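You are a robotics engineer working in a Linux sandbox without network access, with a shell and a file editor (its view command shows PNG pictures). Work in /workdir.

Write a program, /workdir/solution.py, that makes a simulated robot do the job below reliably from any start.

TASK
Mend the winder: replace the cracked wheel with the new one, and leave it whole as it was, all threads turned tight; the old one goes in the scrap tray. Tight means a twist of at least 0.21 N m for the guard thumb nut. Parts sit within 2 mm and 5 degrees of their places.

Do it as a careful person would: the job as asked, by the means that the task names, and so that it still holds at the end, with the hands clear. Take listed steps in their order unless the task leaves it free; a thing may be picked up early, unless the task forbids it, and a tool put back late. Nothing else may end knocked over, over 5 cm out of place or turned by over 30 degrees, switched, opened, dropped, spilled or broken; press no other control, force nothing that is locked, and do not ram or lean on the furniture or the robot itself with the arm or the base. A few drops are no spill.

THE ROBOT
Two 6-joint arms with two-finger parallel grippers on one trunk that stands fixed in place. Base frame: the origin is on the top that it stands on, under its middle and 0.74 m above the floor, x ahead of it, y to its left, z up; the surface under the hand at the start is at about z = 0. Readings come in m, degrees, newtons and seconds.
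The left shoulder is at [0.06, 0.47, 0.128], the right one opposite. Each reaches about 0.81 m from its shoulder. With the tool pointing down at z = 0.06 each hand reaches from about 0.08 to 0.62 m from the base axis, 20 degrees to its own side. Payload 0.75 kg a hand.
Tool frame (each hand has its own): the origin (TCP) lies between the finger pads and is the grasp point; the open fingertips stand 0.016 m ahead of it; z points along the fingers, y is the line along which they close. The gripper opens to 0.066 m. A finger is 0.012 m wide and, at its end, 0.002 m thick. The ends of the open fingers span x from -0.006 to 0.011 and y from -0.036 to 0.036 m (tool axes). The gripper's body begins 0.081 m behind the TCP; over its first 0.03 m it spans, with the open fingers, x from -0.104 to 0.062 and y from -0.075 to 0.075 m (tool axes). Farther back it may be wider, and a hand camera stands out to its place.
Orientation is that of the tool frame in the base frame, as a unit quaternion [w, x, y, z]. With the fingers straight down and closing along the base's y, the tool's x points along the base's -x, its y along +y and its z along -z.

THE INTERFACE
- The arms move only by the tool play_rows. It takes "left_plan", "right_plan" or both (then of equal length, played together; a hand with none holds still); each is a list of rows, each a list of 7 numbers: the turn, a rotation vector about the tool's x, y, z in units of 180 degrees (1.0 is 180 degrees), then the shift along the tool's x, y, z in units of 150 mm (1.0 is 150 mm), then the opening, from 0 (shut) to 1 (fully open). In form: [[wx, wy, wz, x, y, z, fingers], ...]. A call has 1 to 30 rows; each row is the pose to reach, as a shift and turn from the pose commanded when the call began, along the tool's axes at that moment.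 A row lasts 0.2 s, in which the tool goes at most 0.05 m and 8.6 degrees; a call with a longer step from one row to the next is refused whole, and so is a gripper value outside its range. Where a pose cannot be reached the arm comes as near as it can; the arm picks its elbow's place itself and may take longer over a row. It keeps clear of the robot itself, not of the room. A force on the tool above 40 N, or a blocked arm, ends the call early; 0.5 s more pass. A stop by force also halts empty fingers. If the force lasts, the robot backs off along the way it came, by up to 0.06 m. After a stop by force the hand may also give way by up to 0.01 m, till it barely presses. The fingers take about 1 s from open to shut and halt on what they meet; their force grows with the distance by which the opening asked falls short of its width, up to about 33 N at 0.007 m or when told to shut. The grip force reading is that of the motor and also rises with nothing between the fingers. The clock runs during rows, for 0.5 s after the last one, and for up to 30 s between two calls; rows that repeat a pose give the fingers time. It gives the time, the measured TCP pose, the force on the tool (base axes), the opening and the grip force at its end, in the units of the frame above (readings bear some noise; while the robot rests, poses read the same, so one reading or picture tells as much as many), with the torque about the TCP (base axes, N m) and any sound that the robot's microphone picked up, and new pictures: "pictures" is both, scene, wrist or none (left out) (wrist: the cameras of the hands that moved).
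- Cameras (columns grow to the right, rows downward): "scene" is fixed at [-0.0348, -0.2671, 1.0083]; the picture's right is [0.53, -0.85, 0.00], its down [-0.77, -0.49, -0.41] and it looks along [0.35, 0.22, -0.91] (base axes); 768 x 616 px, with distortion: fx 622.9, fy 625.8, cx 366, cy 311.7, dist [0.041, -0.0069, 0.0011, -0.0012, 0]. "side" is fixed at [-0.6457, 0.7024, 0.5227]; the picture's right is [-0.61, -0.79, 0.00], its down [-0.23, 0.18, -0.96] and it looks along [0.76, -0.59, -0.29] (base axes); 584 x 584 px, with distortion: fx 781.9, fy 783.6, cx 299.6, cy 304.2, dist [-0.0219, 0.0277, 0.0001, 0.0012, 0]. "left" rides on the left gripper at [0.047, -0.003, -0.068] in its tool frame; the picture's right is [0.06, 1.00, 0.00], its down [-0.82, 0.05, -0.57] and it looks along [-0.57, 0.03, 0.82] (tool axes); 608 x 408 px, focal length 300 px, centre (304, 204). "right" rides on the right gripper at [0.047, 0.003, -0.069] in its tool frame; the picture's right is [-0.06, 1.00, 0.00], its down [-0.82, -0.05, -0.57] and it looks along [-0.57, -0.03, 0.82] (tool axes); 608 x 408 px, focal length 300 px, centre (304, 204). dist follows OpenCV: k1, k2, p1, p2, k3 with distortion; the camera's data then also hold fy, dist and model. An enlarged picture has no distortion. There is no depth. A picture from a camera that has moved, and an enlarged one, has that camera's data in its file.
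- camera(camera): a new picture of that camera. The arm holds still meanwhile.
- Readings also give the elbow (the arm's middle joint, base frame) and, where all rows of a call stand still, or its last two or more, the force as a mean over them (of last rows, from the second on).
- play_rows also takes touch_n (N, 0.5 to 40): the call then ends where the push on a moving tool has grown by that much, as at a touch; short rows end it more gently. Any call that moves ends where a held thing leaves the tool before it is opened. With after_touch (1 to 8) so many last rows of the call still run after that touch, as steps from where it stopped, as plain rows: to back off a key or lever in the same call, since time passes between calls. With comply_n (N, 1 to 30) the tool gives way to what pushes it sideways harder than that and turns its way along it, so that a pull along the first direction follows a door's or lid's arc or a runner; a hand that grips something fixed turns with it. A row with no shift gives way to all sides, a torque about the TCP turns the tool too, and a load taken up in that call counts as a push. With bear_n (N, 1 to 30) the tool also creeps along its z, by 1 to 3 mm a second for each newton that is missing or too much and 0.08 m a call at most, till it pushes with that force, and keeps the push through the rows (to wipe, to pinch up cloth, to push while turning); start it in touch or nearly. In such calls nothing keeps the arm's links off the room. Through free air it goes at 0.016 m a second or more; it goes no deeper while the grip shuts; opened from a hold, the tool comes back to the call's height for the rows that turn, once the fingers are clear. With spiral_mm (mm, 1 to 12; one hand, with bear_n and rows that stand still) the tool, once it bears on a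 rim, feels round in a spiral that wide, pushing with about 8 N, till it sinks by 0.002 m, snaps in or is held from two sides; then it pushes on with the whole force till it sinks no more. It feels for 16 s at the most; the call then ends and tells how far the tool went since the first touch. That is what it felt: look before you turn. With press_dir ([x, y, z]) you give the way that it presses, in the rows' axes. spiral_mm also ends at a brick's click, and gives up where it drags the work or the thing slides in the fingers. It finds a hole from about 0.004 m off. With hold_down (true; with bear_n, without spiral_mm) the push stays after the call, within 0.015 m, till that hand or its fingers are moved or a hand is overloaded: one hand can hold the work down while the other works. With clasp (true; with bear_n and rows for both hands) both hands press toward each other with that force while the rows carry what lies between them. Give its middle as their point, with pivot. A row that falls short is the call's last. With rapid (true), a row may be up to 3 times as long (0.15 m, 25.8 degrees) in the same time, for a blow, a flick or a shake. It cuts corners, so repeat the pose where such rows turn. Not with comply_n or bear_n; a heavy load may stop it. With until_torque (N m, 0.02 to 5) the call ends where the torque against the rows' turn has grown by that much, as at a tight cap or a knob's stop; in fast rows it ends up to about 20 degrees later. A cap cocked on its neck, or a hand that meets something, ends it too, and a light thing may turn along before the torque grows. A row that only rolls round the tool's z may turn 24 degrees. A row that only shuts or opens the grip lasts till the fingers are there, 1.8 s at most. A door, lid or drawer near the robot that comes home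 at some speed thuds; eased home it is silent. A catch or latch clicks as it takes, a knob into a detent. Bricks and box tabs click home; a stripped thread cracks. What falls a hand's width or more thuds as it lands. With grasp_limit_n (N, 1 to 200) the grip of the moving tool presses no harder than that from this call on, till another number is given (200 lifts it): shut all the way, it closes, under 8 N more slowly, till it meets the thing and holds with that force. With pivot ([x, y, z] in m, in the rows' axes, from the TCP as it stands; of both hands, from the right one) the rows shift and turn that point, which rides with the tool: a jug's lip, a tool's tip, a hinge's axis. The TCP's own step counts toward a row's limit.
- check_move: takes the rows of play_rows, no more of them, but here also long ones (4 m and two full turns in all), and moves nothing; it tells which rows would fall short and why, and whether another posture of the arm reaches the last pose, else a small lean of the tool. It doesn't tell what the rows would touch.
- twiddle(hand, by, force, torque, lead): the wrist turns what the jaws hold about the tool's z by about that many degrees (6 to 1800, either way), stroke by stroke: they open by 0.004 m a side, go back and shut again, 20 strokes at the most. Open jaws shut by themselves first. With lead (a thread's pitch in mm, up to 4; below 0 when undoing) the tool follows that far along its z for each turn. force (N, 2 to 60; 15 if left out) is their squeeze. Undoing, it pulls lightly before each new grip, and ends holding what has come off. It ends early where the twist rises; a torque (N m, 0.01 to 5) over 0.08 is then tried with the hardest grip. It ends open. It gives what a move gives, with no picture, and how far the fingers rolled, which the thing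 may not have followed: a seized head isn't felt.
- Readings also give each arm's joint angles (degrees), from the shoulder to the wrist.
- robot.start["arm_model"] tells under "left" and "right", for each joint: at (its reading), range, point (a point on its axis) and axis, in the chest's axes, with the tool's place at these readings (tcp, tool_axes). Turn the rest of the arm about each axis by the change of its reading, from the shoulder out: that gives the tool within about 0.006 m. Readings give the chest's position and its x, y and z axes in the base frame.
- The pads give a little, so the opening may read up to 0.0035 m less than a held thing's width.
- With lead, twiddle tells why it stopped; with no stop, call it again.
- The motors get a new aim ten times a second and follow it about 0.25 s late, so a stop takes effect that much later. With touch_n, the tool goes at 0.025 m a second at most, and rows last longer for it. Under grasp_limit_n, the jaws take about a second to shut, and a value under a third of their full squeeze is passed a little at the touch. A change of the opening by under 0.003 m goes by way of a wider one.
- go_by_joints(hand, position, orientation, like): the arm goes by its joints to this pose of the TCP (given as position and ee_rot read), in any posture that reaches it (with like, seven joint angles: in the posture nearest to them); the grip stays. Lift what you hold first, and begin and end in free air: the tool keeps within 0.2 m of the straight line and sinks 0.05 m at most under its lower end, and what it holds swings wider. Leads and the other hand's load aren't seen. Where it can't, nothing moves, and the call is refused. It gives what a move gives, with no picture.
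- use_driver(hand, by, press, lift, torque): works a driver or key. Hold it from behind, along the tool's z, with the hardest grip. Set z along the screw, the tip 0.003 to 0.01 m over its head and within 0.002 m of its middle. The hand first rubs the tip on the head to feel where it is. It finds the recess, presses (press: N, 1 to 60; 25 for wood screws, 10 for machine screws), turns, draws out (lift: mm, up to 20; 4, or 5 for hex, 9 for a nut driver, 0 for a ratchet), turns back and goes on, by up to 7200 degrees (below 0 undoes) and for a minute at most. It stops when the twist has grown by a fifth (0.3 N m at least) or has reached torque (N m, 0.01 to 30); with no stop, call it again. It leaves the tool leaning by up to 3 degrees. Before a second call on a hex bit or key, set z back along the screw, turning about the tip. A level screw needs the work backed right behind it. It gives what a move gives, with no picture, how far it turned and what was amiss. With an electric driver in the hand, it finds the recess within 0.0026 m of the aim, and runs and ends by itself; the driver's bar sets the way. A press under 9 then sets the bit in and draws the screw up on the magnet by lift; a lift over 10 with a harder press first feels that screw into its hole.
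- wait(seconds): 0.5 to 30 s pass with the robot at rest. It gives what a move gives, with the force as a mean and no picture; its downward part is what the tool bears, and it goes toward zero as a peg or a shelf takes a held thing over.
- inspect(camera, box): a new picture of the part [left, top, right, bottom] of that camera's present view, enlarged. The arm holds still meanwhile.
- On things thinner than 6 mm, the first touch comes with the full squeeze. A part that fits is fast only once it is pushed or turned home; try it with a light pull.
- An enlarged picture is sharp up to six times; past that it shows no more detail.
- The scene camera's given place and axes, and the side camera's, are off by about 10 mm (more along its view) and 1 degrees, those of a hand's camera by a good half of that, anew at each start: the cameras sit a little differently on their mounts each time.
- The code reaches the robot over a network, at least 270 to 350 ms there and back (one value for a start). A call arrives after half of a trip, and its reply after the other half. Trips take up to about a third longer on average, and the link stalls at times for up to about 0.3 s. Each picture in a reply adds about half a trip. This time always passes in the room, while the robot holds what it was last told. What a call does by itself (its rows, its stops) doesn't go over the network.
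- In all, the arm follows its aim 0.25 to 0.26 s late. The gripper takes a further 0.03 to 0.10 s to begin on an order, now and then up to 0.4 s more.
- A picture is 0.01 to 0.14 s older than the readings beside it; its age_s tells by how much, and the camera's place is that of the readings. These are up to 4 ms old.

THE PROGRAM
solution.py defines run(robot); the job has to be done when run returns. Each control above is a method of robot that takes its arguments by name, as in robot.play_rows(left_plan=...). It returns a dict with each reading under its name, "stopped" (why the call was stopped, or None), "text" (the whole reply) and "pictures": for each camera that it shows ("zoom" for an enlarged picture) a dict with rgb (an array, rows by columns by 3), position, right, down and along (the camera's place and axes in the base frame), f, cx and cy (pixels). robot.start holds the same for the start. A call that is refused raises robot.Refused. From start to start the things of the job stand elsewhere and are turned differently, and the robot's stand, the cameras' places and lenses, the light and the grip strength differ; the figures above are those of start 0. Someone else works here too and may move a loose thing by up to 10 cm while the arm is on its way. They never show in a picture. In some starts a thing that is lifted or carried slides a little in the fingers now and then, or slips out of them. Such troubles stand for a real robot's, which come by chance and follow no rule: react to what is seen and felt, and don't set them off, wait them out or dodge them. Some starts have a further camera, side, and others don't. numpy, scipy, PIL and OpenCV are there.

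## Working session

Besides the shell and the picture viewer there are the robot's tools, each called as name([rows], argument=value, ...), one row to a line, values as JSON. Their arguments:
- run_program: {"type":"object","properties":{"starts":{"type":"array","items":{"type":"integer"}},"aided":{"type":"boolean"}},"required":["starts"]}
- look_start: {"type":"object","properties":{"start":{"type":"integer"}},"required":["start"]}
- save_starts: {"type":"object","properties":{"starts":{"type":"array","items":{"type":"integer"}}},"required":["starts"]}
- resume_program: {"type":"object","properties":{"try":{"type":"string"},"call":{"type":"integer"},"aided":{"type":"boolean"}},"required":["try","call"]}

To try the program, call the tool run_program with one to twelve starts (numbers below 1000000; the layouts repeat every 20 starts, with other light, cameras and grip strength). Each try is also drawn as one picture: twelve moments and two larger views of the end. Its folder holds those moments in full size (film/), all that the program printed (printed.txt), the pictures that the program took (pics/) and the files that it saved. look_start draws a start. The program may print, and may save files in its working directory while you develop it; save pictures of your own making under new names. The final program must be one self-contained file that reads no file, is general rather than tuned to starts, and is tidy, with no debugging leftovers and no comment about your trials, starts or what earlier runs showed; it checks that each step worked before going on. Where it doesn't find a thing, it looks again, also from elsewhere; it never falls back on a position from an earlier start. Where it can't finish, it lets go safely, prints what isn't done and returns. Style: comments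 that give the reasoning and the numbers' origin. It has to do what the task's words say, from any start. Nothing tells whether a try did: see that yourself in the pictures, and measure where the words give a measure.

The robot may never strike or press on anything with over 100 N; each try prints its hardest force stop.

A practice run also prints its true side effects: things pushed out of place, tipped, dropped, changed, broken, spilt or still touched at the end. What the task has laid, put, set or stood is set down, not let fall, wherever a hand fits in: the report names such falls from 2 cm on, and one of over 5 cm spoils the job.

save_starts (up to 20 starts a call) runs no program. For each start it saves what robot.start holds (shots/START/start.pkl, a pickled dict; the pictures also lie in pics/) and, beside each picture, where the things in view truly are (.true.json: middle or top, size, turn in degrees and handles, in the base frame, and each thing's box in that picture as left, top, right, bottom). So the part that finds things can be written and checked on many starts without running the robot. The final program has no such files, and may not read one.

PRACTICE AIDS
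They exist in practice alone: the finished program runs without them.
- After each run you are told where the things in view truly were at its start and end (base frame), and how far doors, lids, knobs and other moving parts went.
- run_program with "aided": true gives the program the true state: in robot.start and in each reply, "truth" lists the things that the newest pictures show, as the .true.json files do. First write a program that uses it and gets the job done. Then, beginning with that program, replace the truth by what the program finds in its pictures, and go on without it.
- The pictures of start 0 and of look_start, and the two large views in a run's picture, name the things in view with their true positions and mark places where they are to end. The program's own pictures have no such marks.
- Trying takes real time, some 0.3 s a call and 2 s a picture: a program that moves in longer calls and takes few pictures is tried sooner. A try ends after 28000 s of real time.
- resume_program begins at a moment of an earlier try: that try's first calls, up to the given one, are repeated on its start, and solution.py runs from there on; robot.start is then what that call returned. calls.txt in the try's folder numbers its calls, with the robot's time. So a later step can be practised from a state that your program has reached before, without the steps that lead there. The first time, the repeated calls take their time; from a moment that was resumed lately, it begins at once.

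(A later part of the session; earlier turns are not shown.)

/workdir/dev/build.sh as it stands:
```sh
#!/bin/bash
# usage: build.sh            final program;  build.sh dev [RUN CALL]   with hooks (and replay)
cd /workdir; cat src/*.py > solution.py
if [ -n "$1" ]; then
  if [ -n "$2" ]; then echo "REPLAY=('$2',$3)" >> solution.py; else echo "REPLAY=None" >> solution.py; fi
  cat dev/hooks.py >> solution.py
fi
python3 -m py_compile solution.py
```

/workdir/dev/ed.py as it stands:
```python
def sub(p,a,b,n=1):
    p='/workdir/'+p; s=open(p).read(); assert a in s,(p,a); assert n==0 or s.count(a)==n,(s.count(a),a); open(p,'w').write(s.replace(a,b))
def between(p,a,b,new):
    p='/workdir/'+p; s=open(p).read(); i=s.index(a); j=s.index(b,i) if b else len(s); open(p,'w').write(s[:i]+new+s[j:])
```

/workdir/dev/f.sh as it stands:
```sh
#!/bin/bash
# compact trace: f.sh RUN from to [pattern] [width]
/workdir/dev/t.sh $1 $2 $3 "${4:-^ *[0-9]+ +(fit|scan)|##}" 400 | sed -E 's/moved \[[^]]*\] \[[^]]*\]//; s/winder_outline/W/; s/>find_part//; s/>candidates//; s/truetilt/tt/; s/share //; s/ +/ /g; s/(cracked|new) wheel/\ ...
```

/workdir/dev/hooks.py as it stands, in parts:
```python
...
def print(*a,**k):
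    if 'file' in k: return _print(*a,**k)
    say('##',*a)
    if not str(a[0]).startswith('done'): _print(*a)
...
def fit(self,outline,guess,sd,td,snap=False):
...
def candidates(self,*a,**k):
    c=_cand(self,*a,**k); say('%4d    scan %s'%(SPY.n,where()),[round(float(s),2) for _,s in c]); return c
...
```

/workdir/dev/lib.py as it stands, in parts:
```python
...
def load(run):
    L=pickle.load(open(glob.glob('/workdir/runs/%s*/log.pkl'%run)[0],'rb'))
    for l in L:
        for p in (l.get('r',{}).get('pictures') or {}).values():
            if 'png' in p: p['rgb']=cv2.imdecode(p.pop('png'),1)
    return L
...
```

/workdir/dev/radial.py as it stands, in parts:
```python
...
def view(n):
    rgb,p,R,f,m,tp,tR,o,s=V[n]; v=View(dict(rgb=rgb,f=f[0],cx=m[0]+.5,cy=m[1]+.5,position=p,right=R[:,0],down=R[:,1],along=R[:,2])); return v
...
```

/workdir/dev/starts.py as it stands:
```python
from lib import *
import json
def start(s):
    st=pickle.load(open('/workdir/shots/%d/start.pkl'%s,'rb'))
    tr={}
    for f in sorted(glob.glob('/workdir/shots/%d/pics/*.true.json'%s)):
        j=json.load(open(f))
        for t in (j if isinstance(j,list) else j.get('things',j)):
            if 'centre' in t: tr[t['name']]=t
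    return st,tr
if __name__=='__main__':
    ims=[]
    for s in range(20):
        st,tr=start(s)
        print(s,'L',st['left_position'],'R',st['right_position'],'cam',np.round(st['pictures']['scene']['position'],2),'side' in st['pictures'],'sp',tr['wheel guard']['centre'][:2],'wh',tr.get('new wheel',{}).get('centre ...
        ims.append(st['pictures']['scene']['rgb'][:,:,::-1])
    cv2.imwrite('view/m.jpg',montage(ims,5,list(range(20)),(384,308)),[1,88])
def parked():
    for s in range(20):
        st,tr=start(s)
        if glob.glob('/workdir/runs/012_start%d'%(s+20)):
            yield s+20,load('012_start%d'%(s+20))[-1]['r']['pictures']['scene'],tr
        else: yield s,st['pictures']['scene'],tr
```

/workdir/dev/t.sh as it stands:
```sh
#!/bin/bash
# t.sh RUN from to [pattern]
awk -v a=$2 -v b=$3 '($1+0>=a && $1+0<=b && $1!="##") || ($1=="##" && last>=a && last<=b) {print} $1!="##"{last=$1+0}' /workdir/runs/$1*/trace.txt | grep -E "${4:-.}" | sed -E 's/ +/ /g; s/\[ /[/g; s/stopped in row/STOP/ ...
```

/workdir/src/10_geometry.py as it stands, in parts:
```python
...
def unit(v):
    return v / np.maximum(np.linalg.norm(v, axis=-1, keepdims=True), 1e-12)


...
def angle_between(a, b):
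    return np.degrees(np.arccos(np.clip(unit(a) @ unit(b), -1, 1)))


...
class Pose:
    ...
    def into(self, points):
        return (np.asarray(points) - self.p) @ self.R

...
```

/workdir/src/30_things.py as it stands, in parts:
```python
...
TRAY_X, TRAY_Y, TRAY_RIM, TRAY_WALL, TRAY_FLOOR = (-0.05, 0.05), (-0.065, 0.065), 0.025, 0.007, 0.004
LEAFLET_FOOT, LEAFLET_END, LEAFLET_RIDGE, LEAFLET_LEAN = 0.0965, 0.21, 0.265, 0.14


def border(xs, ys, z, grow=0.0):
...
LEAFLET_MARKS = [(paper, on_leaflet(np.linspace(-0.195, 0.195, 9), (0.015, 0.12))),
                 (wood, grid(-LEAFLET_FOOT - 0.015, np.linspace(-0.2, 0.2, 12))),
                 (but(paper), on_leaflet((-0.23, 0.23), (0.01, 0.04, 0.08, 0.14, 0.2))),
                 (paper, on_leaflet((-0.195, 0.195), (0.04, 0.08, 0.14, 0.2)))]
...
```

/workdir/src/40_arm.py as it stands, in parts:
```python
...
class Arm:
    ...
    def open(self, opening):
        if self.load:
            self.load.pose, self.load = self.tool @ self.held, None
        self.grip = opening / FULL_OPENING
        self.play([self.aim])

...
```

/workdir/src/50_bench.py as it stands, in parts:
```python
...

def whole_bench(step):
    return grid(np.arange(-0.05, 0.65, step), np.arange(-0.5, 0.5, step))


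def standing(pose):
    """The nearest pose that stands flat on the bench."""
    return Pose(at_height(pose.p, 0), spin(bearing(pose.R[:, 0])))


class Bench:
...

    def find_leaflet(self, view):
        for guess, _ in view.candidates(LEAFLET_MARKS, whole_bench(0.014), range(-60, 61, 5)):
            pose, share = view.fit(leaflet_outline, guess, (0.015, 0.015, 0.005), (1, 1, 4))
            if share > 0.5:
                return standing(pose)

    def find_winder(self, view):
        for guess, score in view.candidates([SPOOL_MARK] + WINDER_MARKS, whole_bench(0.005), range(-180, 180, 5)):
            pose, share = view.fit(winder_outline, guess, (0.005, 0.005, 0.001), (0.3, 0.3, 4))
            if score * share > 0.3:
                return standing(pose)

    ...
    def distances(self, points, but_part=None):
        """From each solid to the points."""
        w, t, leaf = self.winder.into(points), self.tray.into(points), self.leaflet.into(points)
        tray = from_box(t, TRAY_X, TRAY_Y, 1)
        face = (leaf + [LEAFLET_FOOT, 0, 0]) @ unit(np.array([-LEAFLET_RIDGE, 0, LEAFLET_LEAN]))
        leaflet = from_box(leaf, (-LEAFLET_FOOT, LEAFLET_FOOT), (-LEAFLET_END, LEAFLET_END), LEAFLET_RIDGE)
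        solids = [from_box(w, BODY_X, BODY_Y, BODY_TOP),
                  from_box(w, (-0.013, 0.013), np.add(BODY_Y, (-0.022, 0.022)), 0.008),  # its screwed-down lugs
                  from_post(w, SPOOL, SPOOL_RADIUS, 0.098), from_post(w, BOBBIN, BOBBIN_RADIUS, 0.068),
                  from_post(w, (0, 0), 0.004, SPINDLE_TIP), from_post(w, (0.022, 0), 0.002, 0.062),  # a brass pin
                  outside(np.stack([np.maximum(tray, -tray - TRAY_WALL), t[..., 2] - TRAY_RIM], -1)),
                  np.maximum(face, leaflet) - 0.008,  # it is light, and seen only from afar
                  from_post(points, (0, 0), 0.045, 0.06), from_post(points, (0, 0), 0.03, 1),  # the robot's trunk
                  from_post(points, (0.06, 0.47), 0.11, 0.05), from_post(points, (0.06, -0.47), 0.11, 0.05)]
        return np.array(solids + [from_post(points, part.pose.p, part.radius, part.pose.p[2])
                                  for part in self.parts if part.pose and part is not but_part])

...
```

View /workdir/view/m.jpg

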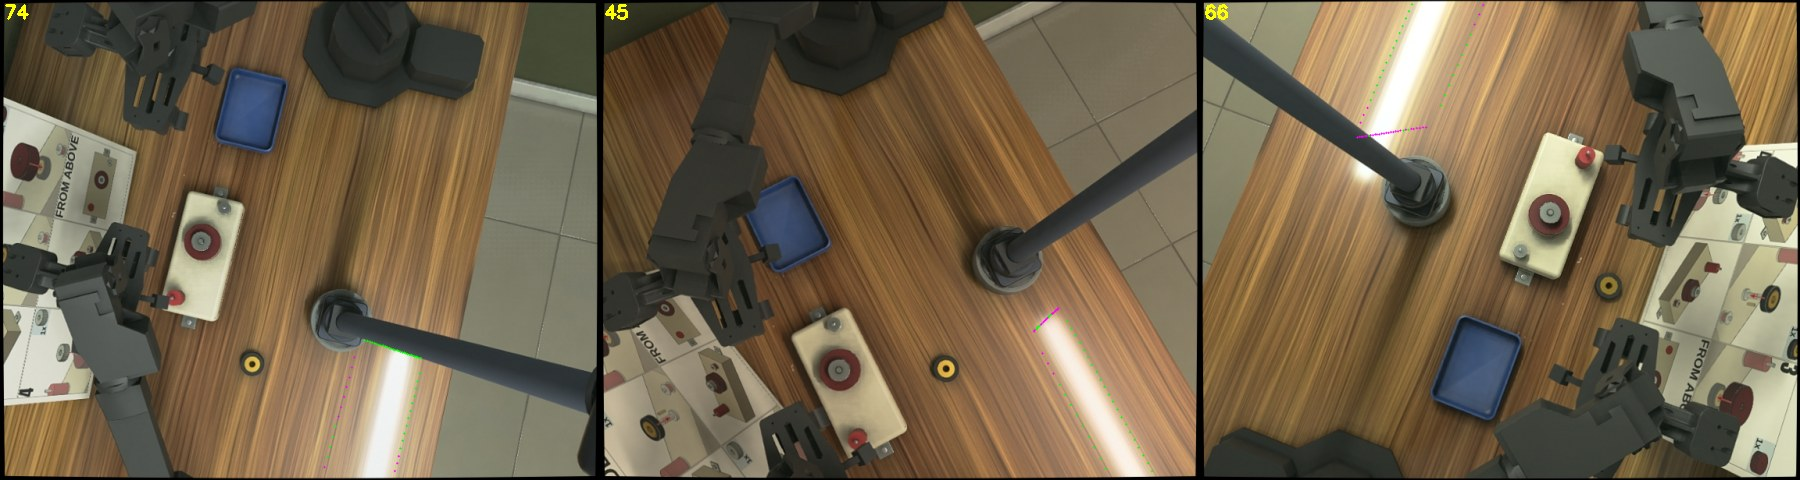

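```bash
cd /workdir && cat > /tmp/e2.py <<'E'
import sys; sys.path.insert(0,'/workdir/dev')
from ed import *
between('src/50_bench.py','    def find_leaflet(','    def find_winder(','''    def find_leaflet(self, view):
        """It stands ahead of the robot and shows its face; seen on edge, a streak of glare would pass for it."""
        spots = ahead(0.014)
        for guess, _ in view.candidates(LEAFLET_MARKS, spots[spots[:, 0] > 0.2], range(-60, 61, 5), 8):
            pose, share = view.fit(leaflet_outline, guess, (0.015, 0.015, 0.005), (1, 1, 4))
            if share > 0.5 and angle_between(pose.into(view.pose.p) + [LEAFLET_FOOT, 0, 0], LEAFLET_FACE) < 70:
                return standing(pose)

''')
sub('src/50_bench.py','whole_bench','ahead',0)
sub('src/50_bench.py','''def ahead(step):
''','''def ahead(step):
    """Bench points in front of the robot."""
''')
sub('src/50_bench.py',"@ unit(np.array([-LEAFLET_RIDGE, 0, LEAFLET_LEAN]))","@ LEAFLET_FACE")
sub('src/30_things.py',"0.265, 0.14\n","0.265, 0.14\nLEAFLET_FACE = unit(np.array([-LEAFLET_RIDGE, 0, LEAFLET_LEAN]))\n")
E
python3 /tmp/e2.py; sed -i 's/whole_bench/ahead/' dev/scene0.py; python3 dev/scene0.py all 2>&1 | awk '/NO|Error/ || /L \[ ?-?[0-9]{2,}/' | cut -c1-120; dev/build.sh dev
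```

```text
41 W [ 13. -14.] -0.4 NO LEAF T [-1. 4.] -0 wh [0.48 0.45 0.44 0.43] [47, 69, 141, 84] 1.0 3.0
43 W [-6. 22.] -0.1 NO LEAF T [ 1. 11.] 0 wh [0.97 0.5 0.5 0.44] [0, 312, 192, 754] 1.0 2.8
45 W [-14. 18.] -1.1 NO LEAF T [-4. -6.] -1 wh [0.9 0.39 0.36 0.36] [7, 451, 550, 492] 1.0 3.0
46 W [-20. 1.] -0.3 NO LEAF T [-1. -6.] -0 wh [0.93 0.88 0.4 0.35] [301, 4, 368, 277] 1.0 3.0
49 W [-23. -1.] -1.4 NO LEAF NO TRAY wh [1. 0.43 0.4 0.37] [4, 224, 177, 111] 1.0 3.0
52 NO WINDER 1.0 2.6
61 W [7. 0.] -0.2 L [ 0. -1.] -0.3 NO TRAY wh [0.7 0.42 0.38 0.35] [2, 111, 123, 701] 1.0 2.8
63 W [-2. 15.] -0.4 NO LEAF T [ 1. -6.] -0 wh [0.64 0.52 0.49 0.45] [3, 294, 240, 422] 1.0 3.0
66 W [10. 3.] -0.2 NO LEAF T [1. 6.] 0 wh [1. 0.99 0.49 0.45] [2, 292, 275, 345] 1.0 3.2
72 NO WINDER 1.0 2.6
74 W [17. -4.] 0.3 NO LEAF T [ 2. -7.] 0 wh [1. 1. 0.43 0.4 ] [4, 466, 668, 725] 1.0 3.3
```

run_program(starts=[2,3,6,7,8,9,10,13,15,16,17,18], aided=true)

```text
start 2: the program ran to its end; ended at 614 s after 432 calls; force stops 0; side effects: none; picture: runs/021_start2/film.png
truly, at the start (base frame, m): new wheel middle [0.213, 0.273, 0.007], turned 100.0 degrees; wheel guard middle [0.195, 0.08, 0.059], turned -90.0 degrees; guard thumb nut middle [0.195, 0.08, 0.079], turned -90.0 degrees; scrap tray top [0.175, -0.16, 0.004], turned -90.0 degrees; flask cup middle [0.515, -0.46, 0.232], turned -90.0 degrees; vacuum flask middle [0.515, -0.46, 0.127], turned -90.0 degrees; leaflet middle [0.463, 0.128, 0.133], turned -86.0 degrees
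truly, at the end (base frame, m): new wheel middle [0.195, 0.08, 0.058], turned 71.0 degrees; wheel guard middle [0.195, 0.081, 0.059], turned 151.0 degrees; guard thumb nut middle [0.195, 0.08, 0.079], turned -76.0 degrees; cracked wheel middle [0.175, -0.16, 0.011], turned -69.0 degrees; scrap tray top [0.175, -0.16, 0.004], turned -90.0 degrees; flask cup middle [0.515, -0.46, 0.232], turned -90.0 degrees; vacuum flask middle [0.515, -0.46, 0.127], turned -90.0 degrees; calculator middle [0.465, 0.62, 0.01], turned -100.0 degrees; leaflet middle [0.463, 0.128, 0.133], turned -86.0 degrees; scrap tray middle [0.175, -0.16, 0.013], turned -90.0 degrees
the nut bears 0.39 N m
real s 413

start 3: the program ran to its end; ended at 772 s after 549 calls; force stops 0; side effects: none; picture: runs/021_start3/film.png
truly, at the start (base frame, m): new wheel middle [0.318, 0.226, 0.007], turned 122.0 degrees; wheel guard middle [0.245, 0.08, 0.059], turned -90.0 degrees; guard thumb nut middle [0.245, 0.08, 0.079], turned -90.0 degrees; scrap tray top [0.225, -0.16, 0.004], turned -90.0 degrees; scrap tray middle [0.225, -0.16, 0.013], turned -90.0 degrees; leaflet middle [0.499, 0.126, 0.133], turned -81.0 degrees
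truly, at the end (base frame, m): new wheel middle [0.245, 0.08, 0.058], turned 91.0 degrees; wheel guard middle [0.245, 0.081, 0.059], turned -113.0 degrees; guard thumb nut middle [0.245, 0.08, 0.079], turned 42.0 degrees; cracked wheel middle [0.219, -0.159, 0.011], turned -69.0 degrees; scrap tray top [0.225, -0.16, 0.004], turned -90.0 degrees; flask cup middle [0.565, -0.46, 0.232], turned -90.0 degrees; vacuum flask middle [0.565, -0.46, 0.127], turned -90.0 degrees; scrap tray middle [0.225, -0.16, 0.013], turned -90.0 degrees
the nut bears 0.21 N m
the nut bears 0.36 N m
real s 504

start 6: the program ran to its end; ended at 714 s after 519 calls; force stops 0; side effects: none; picture: runs/021_start6/film.png
truly, at the start (base frame, m): new wheel middle [0.317, -0.029, 0.007], turned -109.0 degrees; wheel guard middle [0.195, 0.03, 0.059], turned -90.0 degrees; guard thumb nut middle [0.195, 0.03, 0.079], turned -90.0 degrees; scrap tray top [0.175, -0.21, 0.004], turned -90.0 degrees; leaflet middle [0.475, 0.009, 0.133], turned -89.0 degrees; scrap tray middle [0.175, -0.21, 0.013], turned -90.0 degrees; flask cup middle [0.515, -0.51, 0.232], turned -90.0 degrees; vacuum flask middle [0.515, -0.51, 0.127], turned -90.0 degrees
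truly, at the end (base frame, m): new wheel middle [0.195, 0.03, 0.058], turned -168.0 degrees; wheel guard middle [0.195, 0.03, 0.059], turned 40.0 degrees; guard thumb nut middle [0.195, 0.03, 0.079], turned -63.0 degrees; cracked wheel middle [0.18, -0.209, 0.011], turned -60.0 degrees; scrap tray top [0.175, -0.21, 0.004], turned -90.0 degrees; flask cup middle [0.515, -0.51, 0.232], turned -90.0 degrees; vacuum flask middle [0.515, -0.51, 0.127], turned -90.0 degrees; scrap tray middle [0.175, -0.21, 0.013], turned -90.0 degrees
the nut bears 0.43 N m
real s 485

start 7: the program ran to its end; ended at 564 s after 413 calls; force stops 0; side effects: none; picture: runs/021_start7/film.png
truly, at the start (base frame, m): new wheel middle [0.226, 0.306, 0.007], turned -112.0 degrees; wheel guard middle [0.145, 0.08, 0.059], turned -90.0 degrees; guard thumb nut middle [0.145, 0.08, 0.079], turned -90.0 degrees; scrap tray top [0.125, -0.16, 0.004], turned -90.0 degrees; flask cup middle [0.465, -0.46, 0.232], turned -90.0 degrees; vacuum flask middle [0.465, -0.46, 0.127], turned -90.0 degrees; leaflet middle [0.372, 0.101, 0.133], turned -90.0 degrees
truly, at the end (base frame, m): new wheel middle [0.145, 0.08, 0.058], turned -141.0 degrees; wheel guard middle [0.145, 0.081, 0.059], turned -148.0 degrees; guard thumb nut middle [0.145, 0.08, 0.079], turned 87.0 degrees; cracked wheel middle [0.122, -0.16, 0.011], turned -65.0 degrees; scrap tray top [0.125, -0.16, 0.004], turned -90.0 degrees; flask cup middle [0.465, -0.46, 0.232], turned -90.0 degrees; vacuum flask middle [0.465, -0.46, 0.127], turned -90.0 degrees; calculator middle [0.415, 0.62, 0.01], turned -100.0 degrees; leaflet middle [0.372, 0.101, 0.133], turned -90.0 degrees; scrap tray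 middle [0.125, -0.16, 0.013], turned -90.0 degrees
the nut bears 0.41 N m
real s 379

start 8: the program ran to its end; ended at 806 s after 562 calls; force stops 0; side effects: none; picture: runs/021_start8/film.png
truly, at the start (base frame, m): new wheel middle [0.171, 0.244, 0.007], turned 51.0 degrees; wheel guard middle [0.145, 0.03, 0.059], turned -90.0 degrees; guard thumb nut middle [0.145, 0.03, 0.079], turned -90.0 degrees; scrap tray top [0.125, -0.21, 0.004], turned -90.0 degrees; leaflet middle [0.374, -0.009, 0.133], turned -83.0 degrees; scrap tray middle [0.125, -0.21, 0.013], turned -90.0 degrees
truly, at the end (base frame, m): new wheel middle [0.145, 0.03, 0.058], turned 34.0 degrees; wheel guard middle [0.145, 0.03, 0.059], turned 136.0 degrees; guard thumb nut middle [0.145, 0.03, 0.079], turned 53.0 degrees; cracked wheel middle [0.122, -0.202, 0.011], turned -64.0 degrees; scrap tray top [0.125, -0.203, 0.004], turned -90.0 degrees; flask cup middle [0.465, -0.51, 0.232], turned -90.0 degrees; vacuum flask middle [0.465, -0.51, 0.127], turned -90.0 degrees; calculator middle [0.415, 0.57, 0.01], turned -100.0 degrees; scrap tray middle [0.125, -0.203, 0.013], turned -90.0 degrees
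the nut bears 0.42 N m
real s 505

start 9: the program ran to its end; ended at 656 s after 464 calls; force stops 0; side effects: none; picture: runs/021_start9/film.png
truly, at the start (base frame, m): new wheel middle [0.32, 0.324, 0.007], turned -133.0 degrees; wheel guard middle [0.245, 0.08, 0.059], turned -90.0 degrees; guard thumb nut middle [0.245, 0.08, 0.079], turned -90.0 degrees; scrap tray top [0.225, -0.16, 0.004], turned -90.0 degrees; flask cup middle [0.565, -0.46, 0.232], turned -90.0 degrees; vacuum flask middle [0.565, -0.46, 0.127], turned -90.0 degrees; leaflet middle [0.473, 0.049, 0.133], turned -101.0 degrees; calculator middle [0.515, 0.62, 0.01], turned -100.0 degrees
truly, at the end (base frame, m): new wheel middle [0.245, 0.08, 0.058], turned -153.0 degrees; wheel guard middle [0.244, 0.08, 0.059], turned -167.0 degrees; guard thumb nut middle [0.245, 0.08, 0.079], turned 17.0 degrees; cracked wheel middle [0.222, -0.158, 0.011], turned -36.0 degrees; scrap tray top [0.225, -0.16, 0.004], turned -90.0 degrees; flask cup middle [0.565, -0.46, 0.232], turned -90.0 degrees; vacuum flask middle [0.565, -0.46, 0.127], turned -90.0 degrees; scrap tray middle [0.225, -0.16, 0.013], turned -90.0 degrees; calculator middle [0.515, 0.62, 0.01], turned -100.0 degrees
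the nut bears 0.42 N m
real s 434

start 10: the program ran to its end; ended at 639 s after 463 calls; force stops 0; side effects: none; picture: runs/021_start10/film.png
truly, at the start (base frame, m): new wheel middle [0.151, -0.029, 0.007], turned 154.0 degrees; wheel guard middle [0.245, 0.03, 0.059], turned -90.0 degrees; guard thumb nut middle [0.245, 0.03, 0.079], turned -90.0 degrees; scrap tray top [0.225, -0.21, 0.004], turned -90.0 degrees; leaflet middle [0.504, -0.057, 0.133], turned -91.0 degrees; scrap tray middle [0.225, -0.21, 0.013], turned -90.0 degrees; flask cup middle [0.565, -0.51, 0.232], turned -90.0 degrees
truly, at the end (base frame, m): new wheel middle [0.245, 0.03, 0.058], turned 125.0 degrees; wheel guard middle [0.245, 0.03, 0.059], turned 149.0 degrees; guard thumb nut middle [0.245, 0.03, 0.079], turned -110.0 degrees; cracked wheel middle [0.229, -0.211, 0.011], turned -58.0 degrees; scrap tray top [0.225, -0.21, 0.004], turned -90.0 degrees; flask cup middle [0.565, -0.51, 0.232], turned -90.0 degrees; vacuum flask middle [0.565, -0.51, 0.127], turned -90.0 degrees; scrap tray middle [0.225, -0.21, 0.013], turned -90.0 degrees
the nut bears 0.41 N m
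real s 409

start 13: the program ran to its end; ended at 666 s after 474 calls; force stops 0; side effects: none; picture: runs/021_start13/film.png
truly, at the start (base frame, m): new wheel middle [0.182, 0.314, 0.007], turned 111.0 degrees; wheel guard middle [0.195, 0.03, 0.059], turned -90.0 degrees; guard thumb nut middle [0.195, 0.03, 0.079], turned -90.0 degrees; scrap tray top [0.175, -0.21, 0.004], turned -90.0 degrees; leaflet middle [0.404, 0.014, 0.133], turned -79.0 degrees; scrap tray middle [0.175, -0.21, 0.013], turned -90.0 degrees
truly, at the end (base frame, m): new wheel middle [0.195, 0.03, 0.058], turned 88.0 degrees; wheel guard middle [0.195, 0.031, 0.059], turned -168.0 degrees; guard thumb nut middle [0.195, 0.03, 0.079], turned 92.0 degrees; cracked wheel middle [0.174, -0.21, 0.011], turned -57.0 degrees; scrap tray top [0.175, -0.21, 0.004], turned -90.0 degrees; flask cup middle [0.515, -0.51, 0.232], turned -90.0 degrees; vacuum flask middle [0.515, -0.51, 0.127], turned -90.0 degrees; scrap tray middle [0.175, -0.21, 0.013], turned -90.0 degrees; calculator middle [0.465, 0.57, 0.01], turned -100.0 degrees
the nut bears 0.34 N m
real s 431

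start 15: the program ran to its end; ended at 645 s after 466 calls; force stops 0; side effects: none; picture: runs/021_start15/film.png
truly, at the start (base frame, m): new wheel middle [0.15, 0.278, 0.007], turned -144.0 degrees; wheel guard middle [0.145, 0.08, 0.059], turned -90.0 degrees; guard thumb nut middle [0.145, 0.08, 0.079], turned -90.0 degrees; scrap tray top [0.125, -0.16, 0.004], turned -90.0 degrees; flask cup middle [0.465, -0.46, 0.232], turned -90.0 degrees; vacuum flask middle [0.465, -0.46, 0.127], turned -90.0 degrees; leaflet middle [0.373, 0.154, 0.133], turned -85.0 degrees; calculator middle [0.415, 0.62, 0.01], turned -100.0 degrees
truly, at the end (base frame, m): new wheel middle [0.145, 0.08, 0.058], turned -175.0 degrees; wheel guard middle [0.145, 0.08, 0.059], turned 131.0 degrees; guard thumb nut middle [0.145, 0.08, 0.079], turned 85.0 degrees; cracked wheel middle [0.123, -0.16, 0.011], turned -62.0 degrees; scrap tray top [0.125, -0.16, 0.004], turned -90.0 degrees; flask cup middle [0.465, -0.46, 0.232], turned -90.0 degrees; vacuum flask middle [0.465, -0.46, 0.127], turned -90.0 degrees; calculator middle [0.415, 0.62, 0.01], turned -100.0 degrees; leaflet middle [0.373, 0.154, 0.133], turned -85.0 degrees; scrap tray middle [0.125, -0.16, 0.013], turned -90.0 degrees
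the nut bears 0.35 N m
real s 423

start 16: the program ran to its end; ended at 274 s after 190 calls; force stops 0; side effects: none; picture: runs/021_start16/film.png
truly, at the start (base frame, m): new wheel middle [0.072, 0.254, 0.007], turned -90.0 degrees; wheel guard middle [0.145, 0.08, 0.059], turned -90.0 degrees; guard thumb nut middle [0.145, 0.08, 0.079], turned -90.0 degrees; scrap tray top [0.125, -0.16, 0.004], turned -90.0 degrees; flask cup middle [0.465, -0.46, 0.232], turned -90.0 degrees; vacuum flask middle [0.465, -0.46, 0.127], turned -90.0 degrees; leaflet middle [0.376, 0.089, 0.133], turned -89.0 degrees; calculator middle [0.415, 0.62, 0.01], turned -100.0 degrees
truly, at the end (base frame, m): new wheel middle [0.072, 0.254, 0.007], turned -90.0 degrees; wheel guard middle [0.217, -0.059, 0.013], turned -136.0 degrees; guard thumb nut middle [0.049, 0.173, 0.008], turned 31.0 degrees; cracked wheel middle [0.215, 0.242, 0.007], turned -148.0 degrees; scrap tray top [0.125, -0.16, 0.004], turned -90.0 degrees; flask cup middle [0.465, -0.46, 0.232], turned -90.0 degrees; vacuum flask middle [0.465, -0.46, 0.127], turned -90.0 degrees; calculator middle [0.415, 0.62, 0.01], turned -100.0 degrees; leaflet middle [0.376, 0.089, 0.133], turned -89.0 degrees; scrap tray middle [0.125, -0.16, 0.013], turned -90.0 degrees
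stopped, as the cracked wheel can't be set down. Not done: put the cracked wheel in the tray; fit the new wheel; fit the guard; screw the nut on tight; look it all over
real s 183

start 17: the program ran to its end; ended at 631 s after 433 calls; force stops 0; side effects: none; picture: runs/021_start17/film.png
truly, at the start (base frame, m): new wheel middle [0.289, 0.222, 0.007], turned -102.0 degrees; wheel guard middle [0.195, -0.02, 0.059], turned -90.0 degrees; guard thumb nut middle [0.195, -0.02, 0.079], turned -90.0 degrees; scrap tray top [0.175, -0.26, 0.004], turned -90.0 degrees; leaflet middle [0.371, -0.069, 0.133], turned -85.0 degrees; scrap tray middle [0.175, -0.26, 0.013], turned -90.0 degrees; flask cup middle [0.515, -0.56, 0.232], turned -90.0 degrees
truly, at the end (base frame, m): new wheel middle [0.195, -0.02, 0.058], turned -133.0 degrees; wheel guard middle [0.195, -0.02, 0.059], turned -124.0 degrees; guard thumb nut middle [0.195, -0.02, 0.079], turned -172.0 degrees; cracked wheel middle [0.173, -0.261, 0.011], turned -64.0 degrees; scrap tray top [0.175, -0.26, 0.004], turned -90.0 degrees; flask cup middle [0.515, -0.56, 0.232], turned -90.0 degrees; scrap tray middle [0.175, -0.26, 0.013], turned -90.0 degrees; vacuum flask middle [0.515, -0.56, 0.127], turned -90.0 degrees; leaflet middle [0.371, -0.069, 0.133], turned -85.0 degrees
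the nut bears 0.41 N m
real s 401

start 18: the program ran to its end; ended at 461 s after 689 calls; force stops 0; side effects: none; picture: runs/021_start18/film.png
truly, at the start (base frame, m): new wheel middle [0.162, 0.35, 0.007], turned 40.0 degrees; wheel guard middle [0.145, 0.08, 0.059], turned -90.0 degrees; guard thumb nut middle [0.145, 0.08, 0.079], turned -90.0 degrees; scrap tray top [0.125, -0.16, 0.004], turned -90.0 degrees; flask cup middle [0.465, -0.46, 0.232], turned -90.0 degrees; vacuum flask middle [0.465, -0.46, 0.127], turned -90.0 degrees; leaflet middle [0.354, 0.205, 0.133], turned -79.0 degrees
truly, at the end (base frame, m): new wheel middle [0.162, 0.35, 0.007], turned 40.0 degrees; wheel guard middle [0.236, -0.058, 0.013], turned -136.0 degrees; guard thumb nut middle [0.044, 0.169, 0.008], turned 87.0 degrees; cracked wheel middle [0.235, 0.021, 0.007], turned 115.0 degrees; scrap tray top [0.125, -0.16, 0.004], turned -90.0 degrees; flask cup middle [0.465, -0.46, 0.232], turned -90.0 degrees; vacuum flask middle [0.465, -0.46, 0.127], turned -90.0 degrees; leaflet middle [0.354, 0.205, 0.133], turned -79.0 degrees; scrap tray middle [0.125, -0.16, 0.013], turned -90.0 degrees
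there is no way for the left arm; trying again
there is no way for the left arm; trying again
there is no way for the left arm; trying again
there is no way for the left arm; trying again
there is no way for the left arm; trying again
there is no way for the left arm; trying again
there is no way for the left arm; trying again
there is no way for the left arm; trying again
there is no way for the left arm; trying again
there is no way for the left arm; trying again
there is no way for the left arm; trying again
stopped, as the cracked wheel doesn't get to its place. Not done: put the cracked wheel in the tray; fit the new wheel; fit the guard; screw the nut on tight; look it all over
the hand can't withdraw, as there is no way for the left arm
real s 433
```

```bash
cd /workdir && grep -n 'done: take off' runs/021_start18/trace.txt; dev/f.sh 021_start18 165 200 . 200 | tail -32; grep -c check runs/021_start*/trace.txt | tr '\n' ' '
```

```text
143:## done: take off the guard
 167 l 232 grasp>lower>nudge 2 p -0.2 0.4 77.3 lag -3 -2 -11 F -0.2 -0.3 2.6 M -0.05 o 55.0 
 168 l 233 grasp>lower>nudge 2 p 0.3 0.7 70.4 lag -3 -2 -12 F 0.5 1.3 1.9 M 0.02 o 55.0 
 169 fit grasp>see>sight W 1.00 
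 170 fit grasp>see>confirm cracked 0.85 at [-0.1 -0.6 64.5] tilt 1.2 ERR [-0.1 -0.6 0. ] tt 0
 171 l 236 grasp>shut_on>open 1 p -1.0 0.3 69.8 lag -3 -2 -11 F -0.3 -0.1 4.5 M 0.0 o 36.6 
 172 l 239 pick>rise>go 7 p 0.2 3.8 130.8 lag -2 -2 -10 F -0.6 -0.3 -3.3 M -0.03 o 36.6 
 173 fit bring>set_aside>measure_load cracked 0.93 at [0.8 3.6 124.7] tilt 2.7 ERR [-0.2 -0.4 -0.8] tt 2 held [-0.8 -0.1 6.1]
 176 l 247 put_down>travel>go 29 p 93.9 -59.0 64.2 lag -1 -4 2 F 0.1 -0.6 2.5 M 0.0 o 36.6 
 177 l 248 put_down>lower>nudge 2 p 91.5 -59.0 55.6 lag -3 -1 -10 F 0.1 -2.0 1.8 M 0.01 o 36.6 
 178 l 250 put_down>lower>nudge 2 p 91.5 -59.0 50.2 lag -4 -2 -8 F -0.1 -1.9 1.0 M -0.02 o 36.6 
 179 l 251 put_down>lower>nudge 2 p 91.6 -60.4 45.0 lag -5 -4 -8 F 0.3 -1.1 1.7 M -0.05 o 36.6 
 180 l 252 put_down>lower>nudge 2 p 90.5 -60.6 40.1 lag -6 -3 -9 F 0.4 0.0 2.1 M 0.04 o 36.6 
 181 l 253 put_down>lower>nudge 2 p 90.2 -59.0 32.5 lag -6 -3 -10 F -1.1 1.7 0.9 M 0.01 o 36.6 
 182 l 254 put_down>lower>nudge 1 p 90.1 -60.9 30.2 lag -5 -4 -8 F 0.9 -2.1 1.6 M -0.03 o 36.6 
 183 l 256 put_down>sink>shift 7 p 89.4 -59.6 19.6 lag -5 -4 -8 F -1.2 4.1 -0.2 M -0.04 o 36.6 STOP 6 the force on the tool changed by as much as was asked; 
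 184 l 258 set_aside>put_down>open 1 p 89.3 -59.5 19.7 lag -4 -5 0 F -1.3 2.8 -0.3 M -0.02 o 54.5 
 185 l 259 put_down>rise>go 5 p 90.0 -54.5 67.2 lag -4 -5 0 F -0.1 -1.0 -4.1 M -0.01 o 54.5 
 186 fit set_aside>see>confirm cracked 0.66 at [88.8 -59.5 11.3] tilt 1.1 ERR [-1.2 -0.5 -2.2] tt 0
 187 check park>travel>blocked left hand would fall short: row 18 (row 18: joint 6 at its end (1 is at the shoulder); short by 0.009 m and 178.0 degrees; another posture o
 188 check park>travel>blocked left hand would fall short: row 18 (row 18: joint 6 at its end (1 is at the shoulder); short by 0.009 m and 178.0 degrees; another posture o
 189 check park>travel>blocked left hand would fall short: row 18,..19 (row 18: joint 6 at its end (1 is at the shoulder); short by 0.016 m and 175.0 degrees; another post
 190 check park>travel>blocked left hand would fall short: row 18,..19 (row 18: joint 6 at its end (1 is at the shoulder); short by 0.017 m and 175.0 degrees; another post
 191 check park>travel>blocked left hand would fall short: row 18,..19 (row 18: joint 6 at its end (1 is at the shoulder); short by 0.016 m and 176.0 degrees; another post
 192 check park>travel>blocked left hand would fall short: row 18 (row 18: joint 6 at its end (1 is at the shoulder); short by 0.011 m and 177.0 degrees; another posture o
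 193 check park>travel>blocked left hand would fall short: row 20,..22 (row 20: joint 6 at its end (1 is at the shoulder); short by 0.008 m and 178.0 degrees; another post
 194 check park>travel>blocked left hand would fall short: row 18,..19 (row 18: joint 6 at its end (1 is at the shoulder); short by 0.02 m and 175.0 degrees; another postu
 195 check park>travel>blocked left hand would fall short: row 20,..22 (row 20: joint 6 at its end (1 is at the shoulder); short by 0.008 m and 178.0 degrees; another post
 196 check park>travel>blocked left hand would fall short: row 20,..22 (row 20: joint 6 at its end (1 is at the shoulder); short by 0.008 m and 178.0 degrees; another post
 197 check park>travel>blocked left hand would fall short: row 25 (row 25: joint 6 at its end (1 is at the shoulder); short by 0.008 m and 177.0 degrees; another posture o
 198 check park>travel>blocked left hand would fall short: row 20,..22 (row 20: joint 6 at its end (1 is at the shoulder); short by 0.01 m and 178.0 degrees; another postu
 199 check park>travel>blocked left hand would fall short: row 25 (row 25: joint 6 at its end (1 is at the shoulder); short by 0.009 m and 177.0 degrees; another posture o
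 200 check park>travel>blocked left hand would fall short: row 25 (row 25: joint 6 at its end (1 is at the shoulder); short by 0.008 m and 177.0 degrees; another posture o
runs/021_start10/trace.txt:10 runs/021_start13/trace.txt:5 runs/021_start15/trace.txt:5 runs/021_start16/trace.txt:7 runs/021_start17/trace.txt:5 runs/021_start18/trace.txt:486 runs/021_start2/trace.txt:8 runs/021_start3/trace.txt:8 runs/021_start6/trace.txt:4 runs/021_start7/trace.txt:5 runs/021_start8/trace.txt:5 runs/021_start9/trace.txt:9 
```

```bash
cd /workdir && cat > dev/moved.py <<'E'
import pickle,glob,sys,numpy as np
for d in sorted(glob.glob('/workdir/runs/%s*'%sys.argv[1])):
    L=pickle.load(open(d+'/log.pkl','rb')); last={}
    for l in L:
        for t in l['r'].get('truth') or []:
            if t['name'] in ('scrap tray','leaflet','vacuum flask','calculator')+tuple(sys.argv[2:]):
                k=(t['name'],'centre' in t); c=np.array(t.get('centre') or t['top'])
                if k in last and np.linalg.norm(c-last[k][0])>0.0015: print(d.split('/')[-1],t['name'],last[k][1],'->',l['n'],l.get('where'),c,np.round(c-last[k][0],3))
                last[k]=(c,l['n'])
E
python3 dev/moved.py 021; grep -h '^ *[0-9]* *check' runs/021_start{2,3,6,7,8,9,10,13,15,17}/trace.txt | cut -c1-190 | head
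```

```text
021_start8 scrap tray 213 -> 214 scrap>put_down>open [ 0.125 -0.203  0.004] [0.    0.006 0.   ]
021_start8 scrap tray 213 -> 214 scrap>put_down>open [ 0.125 -0.203  0.013] [0.    0.006 0.   ]
  33    check unscrew>roll_range>blocked left hand would fall short: row 9 (row 9: joint 6 at its end (1 is at the shoulder); short by 0.001 m and 30.0 degrees; another posture of t
  96    check put_down>tool_for>blocked left hand would fall short: row 12,..16 (row 12: joint 6 at its end (1 is at the shoulder); short by 0.003 m and 139.0 degrees; another post
  97    check put_down>tool_for>blocked left hand would fall short: row 12,..16 (row 12: joint 6 at its end (1 is at the shoulder); short by 0.003 m and 149.0 degrees; another post
 190    check get_bearings>travel>blocked right hand would fall short: row 6,..7 (row 6: joint 5 at its end (1 is at the shoulder); short by 0.042 m and 0.0 degrees; another posture 
 357    check screw_on>roll_range>blocked left hand would fall short: row 9,..12 (row 9: joint 6 at its end (1 is at the shoulder); short by 0.002 m and 95.0 degrees; another posture
  33    check unscrew>roll_range>blocked left hand would fall short: row 9 (row 9: joint 6 at its end (1 is at the shoulder); short by 0.001 m and 31.0 degrees; another posture of t
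 110    check put_down>tool_for>blocked left hand would fall short: row 12,..18 (row 12: joint 6 at its end (1 is at the shoulder); short by 0.005 m and 160.0 degrees; another post
 111    check put_down>tool_for>blocked left hand would fall short: row 12,..19 (row 12: joint 6 at its end (1 is at the shoulder); short by 0.004 m and 166.0 degrees; another post
 112    check put_down>tool_for>blocked left hand would fall short: row 12,..19 (row 12: joint 6 at its end (1 is at the shoulder); short by 0.004 m and 157.0 degrees; another post
 432    check screw_on>roll_range>blocked left hand would fall short: row 8,..13 (row 8: joint 6 at its end (1 is at the shoulder); short by 0.001 m and 142.0 degrees; another postur
```

```bash
cd /workdir && dev/f.sh 021_start8 195 218 . 200; dev/f.sh 021_start16 150 190 'check|##|put_down' 200 | tail -12; grep -h 'wiggle' runs/021_start*/trace.txt | wc -l; grep -c 'slip_on>sink' runs/021_start*/trace.txt | tr '\n' ' '
```

```text
 195 r 289 grasp>lower>nudge 1 p -0.2 -0.1 67.3 lag -3 -2 -6 F 0.5 3.8 1.7 M -0.01 o 55.0 
 196 fit grasp>see>sight W 0.92 
 197 fit grasp>see>confirm cracked 0.92 at [0.2 0.5 64.6] tilt 1.1 ERR [0.2 0.5 0.1] tt 0
 198 r 291 grasp>shut_on>open 1 p -0.3 -0.0 64.3 lag -3 -2 -2 F 1.1 1.8 0.4 M 0.02 o 36.8 
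 199 r 294 pick>rise>go 6 p 0.5 -1.4 112.1 lag -3 -2 0 F 0.4 -0.1 -3.3 M 0.01 o 36.8 
 202 r 299 scrap>travel>go 19 p -42.5 -241.3 123.6 lag -1 1 15 F 1.9 4.9 -0.2 M 0.02 o 36.8 
 203 scan scrap>find_tray [1.0, 0.81]
 203 fit bring>scrap>find_tray tray_outline 0.87 
 204 fit bring>scrap>measure_load cracked 0.84 at [-42.2 -241.4 121.9] tilt 1.1 ERR [2.8 0.6 -1.6] tt 0 held [-0.3 -0. 1.7]
 207 r 305 put_down>travel>go 9 p -20.3 -237.7 52.3 lag -2 -2 1 F 1.0 5.1 -1.4 M 0.02 o 36.8 
 208 r 306 put_down>lower>nudge 2 p -21.0 -239.5 48.3 lag -1 -2 1 F 1.3 2.8 -0.4 M 0.03 o 36.8 
 209 r 308 put_down>lower>nudge 2 p -20.9 -239.5 44.1 lag -2 -2 -1 F 0.3 -0.7 1.6 M -0.01 o 36.8 
 210 r 309 put_down>lower>nudge 2 p -21.3 -239.1 38.1 lag -2 -2 -2 F 0.0 0.4 2.2 M 0.0 o 36.8 
 211 r 310 put_down>lower>nudge 2 p -21.6 -238.7 33.2 lag -2 -2 -2 F -0.1 0.3 1.7 M -0.06 o 36.8 
 212 r 311 put_down>lower>nudge 1 p -21.4 -239.2 30.8 lag -2 -3 -4 F 0.5 1.8 2.2 M 0.02 o 36.8 
 213 r 313 put_down>sink>shift 8 p -21.2 -238.3 17.2 lag -2 -3 -4 F 0.4 1.8 1.1 M -0.02 o 36.8 STOP 6 the force on the tool changed by as much as was asked; 
 214 r 315 scrap>put_down>open 1 p -21.7 -240.5 17.6 lag -2 -4 0 F 0.1 -0.9 3.7 M 0.03 o 54.2 
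 215 r 317 put_down>rise>go 6 p -21.5 -243.8 73.5 lag -2 -2 0 F 0.4 -0.5 -3.9 M 0.02 o 54.6 
 216 fit scrap>see>confirm cracked 0.75 at [-22. -237.5 14.9] tilt 0.9 ERR [1. 0.5 -2.6] tt 0
## done: put the cracked in the tray
 218 r 324 park>travel>go 27 p 110.6 -493.9 303.5 lag 0 3 5 F 0.3 0.3 -3.8 M -0.03 o 54.6 
## stopped, as the cracked can't be set down. Not done: put the cracked wheel in the tray; fit the new wheel; fit the guard; screw the nut on tight; look it all over
 176 l 252 put_down>travel>go 19 p 71.3 160.7 64.3 lag -2 -4 5 F 0.8 -0.9 1.8 M 0.0 o 36.7 
 177 l 253 put_down>lower>nudge 2 p 71.0 160.1 57.6 lag -1 0 -10 F 0.7 -0.5 1.3 M -0.01 o 36.7 
 178 l 255 put_down>lower>nudge 2 p 70.4 160.9 51.7 lag -2 1 -9 F 1.2 -0.1 2.6 M 0.01 o 36.7 
 179 l 256 put_down>lower>nudge 2 p 68.9 161.4 45.6 lag -3 1 -9 F 0.5 0.0 2.6 M -0.06 o 36.7 
 180 l 257 put_down>lower>nudge 2 p 69.8 161.0 39.0 lag -2 1 -9 F 0.5 -0.8 3.2 M 0.08 o 36.7 
 181 l 258 put_down>lower>nudge 2 p 69.7 161.6 33.4 lag -2 1 -9 F 0.2 -0.8 2.7 M 0.02 o 36.7 
 182 l 259 put_down>lower>nudge 1 p 69.8 161.9 31.8 lag -2 1 -9 F 1.0 -0.8 2.6 M 0.04 o 36.7 
 183 l 262 put_down>sink>shift 8 p 69.9 163.5 19.5 lag -2 0 -10 F -0.7 0.7 -1.2 M -0.01 o 36.7 STOP 6 the force on the tool changed by as much as was asked; 
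 184 l 263 set_aside>put_down>open 1 p 69.7 163.9 19.5 lag -2 -2 0 F 0.4 -0.8 -1.6 M 0.0 o 54.6 
 185 l 265 put_down>rise>go 5 p 68.8 169.2 73.8 lag -1 -2 0 F -0.9 -1.2 -4.0 M -0.05 o 54.6 
12
runs/021_start10/trace.txt:10 runs/021_start13/trace.txt:13 runs/021_start15/trace.txt:18 runs/021_start16/trace.txt:0 runs/021_start17/trace.txt:5 runs/021_start18/trace.txt:0 runs/021_start2/trace.txt:4 runs/021_start3/trace.txt:15 runs/021_start6/trace.txt:10 runs/021_start7/trace.txt:3 runs/021_start8/trace.txt:25 runs/021_start9/trace.txt:6 
```

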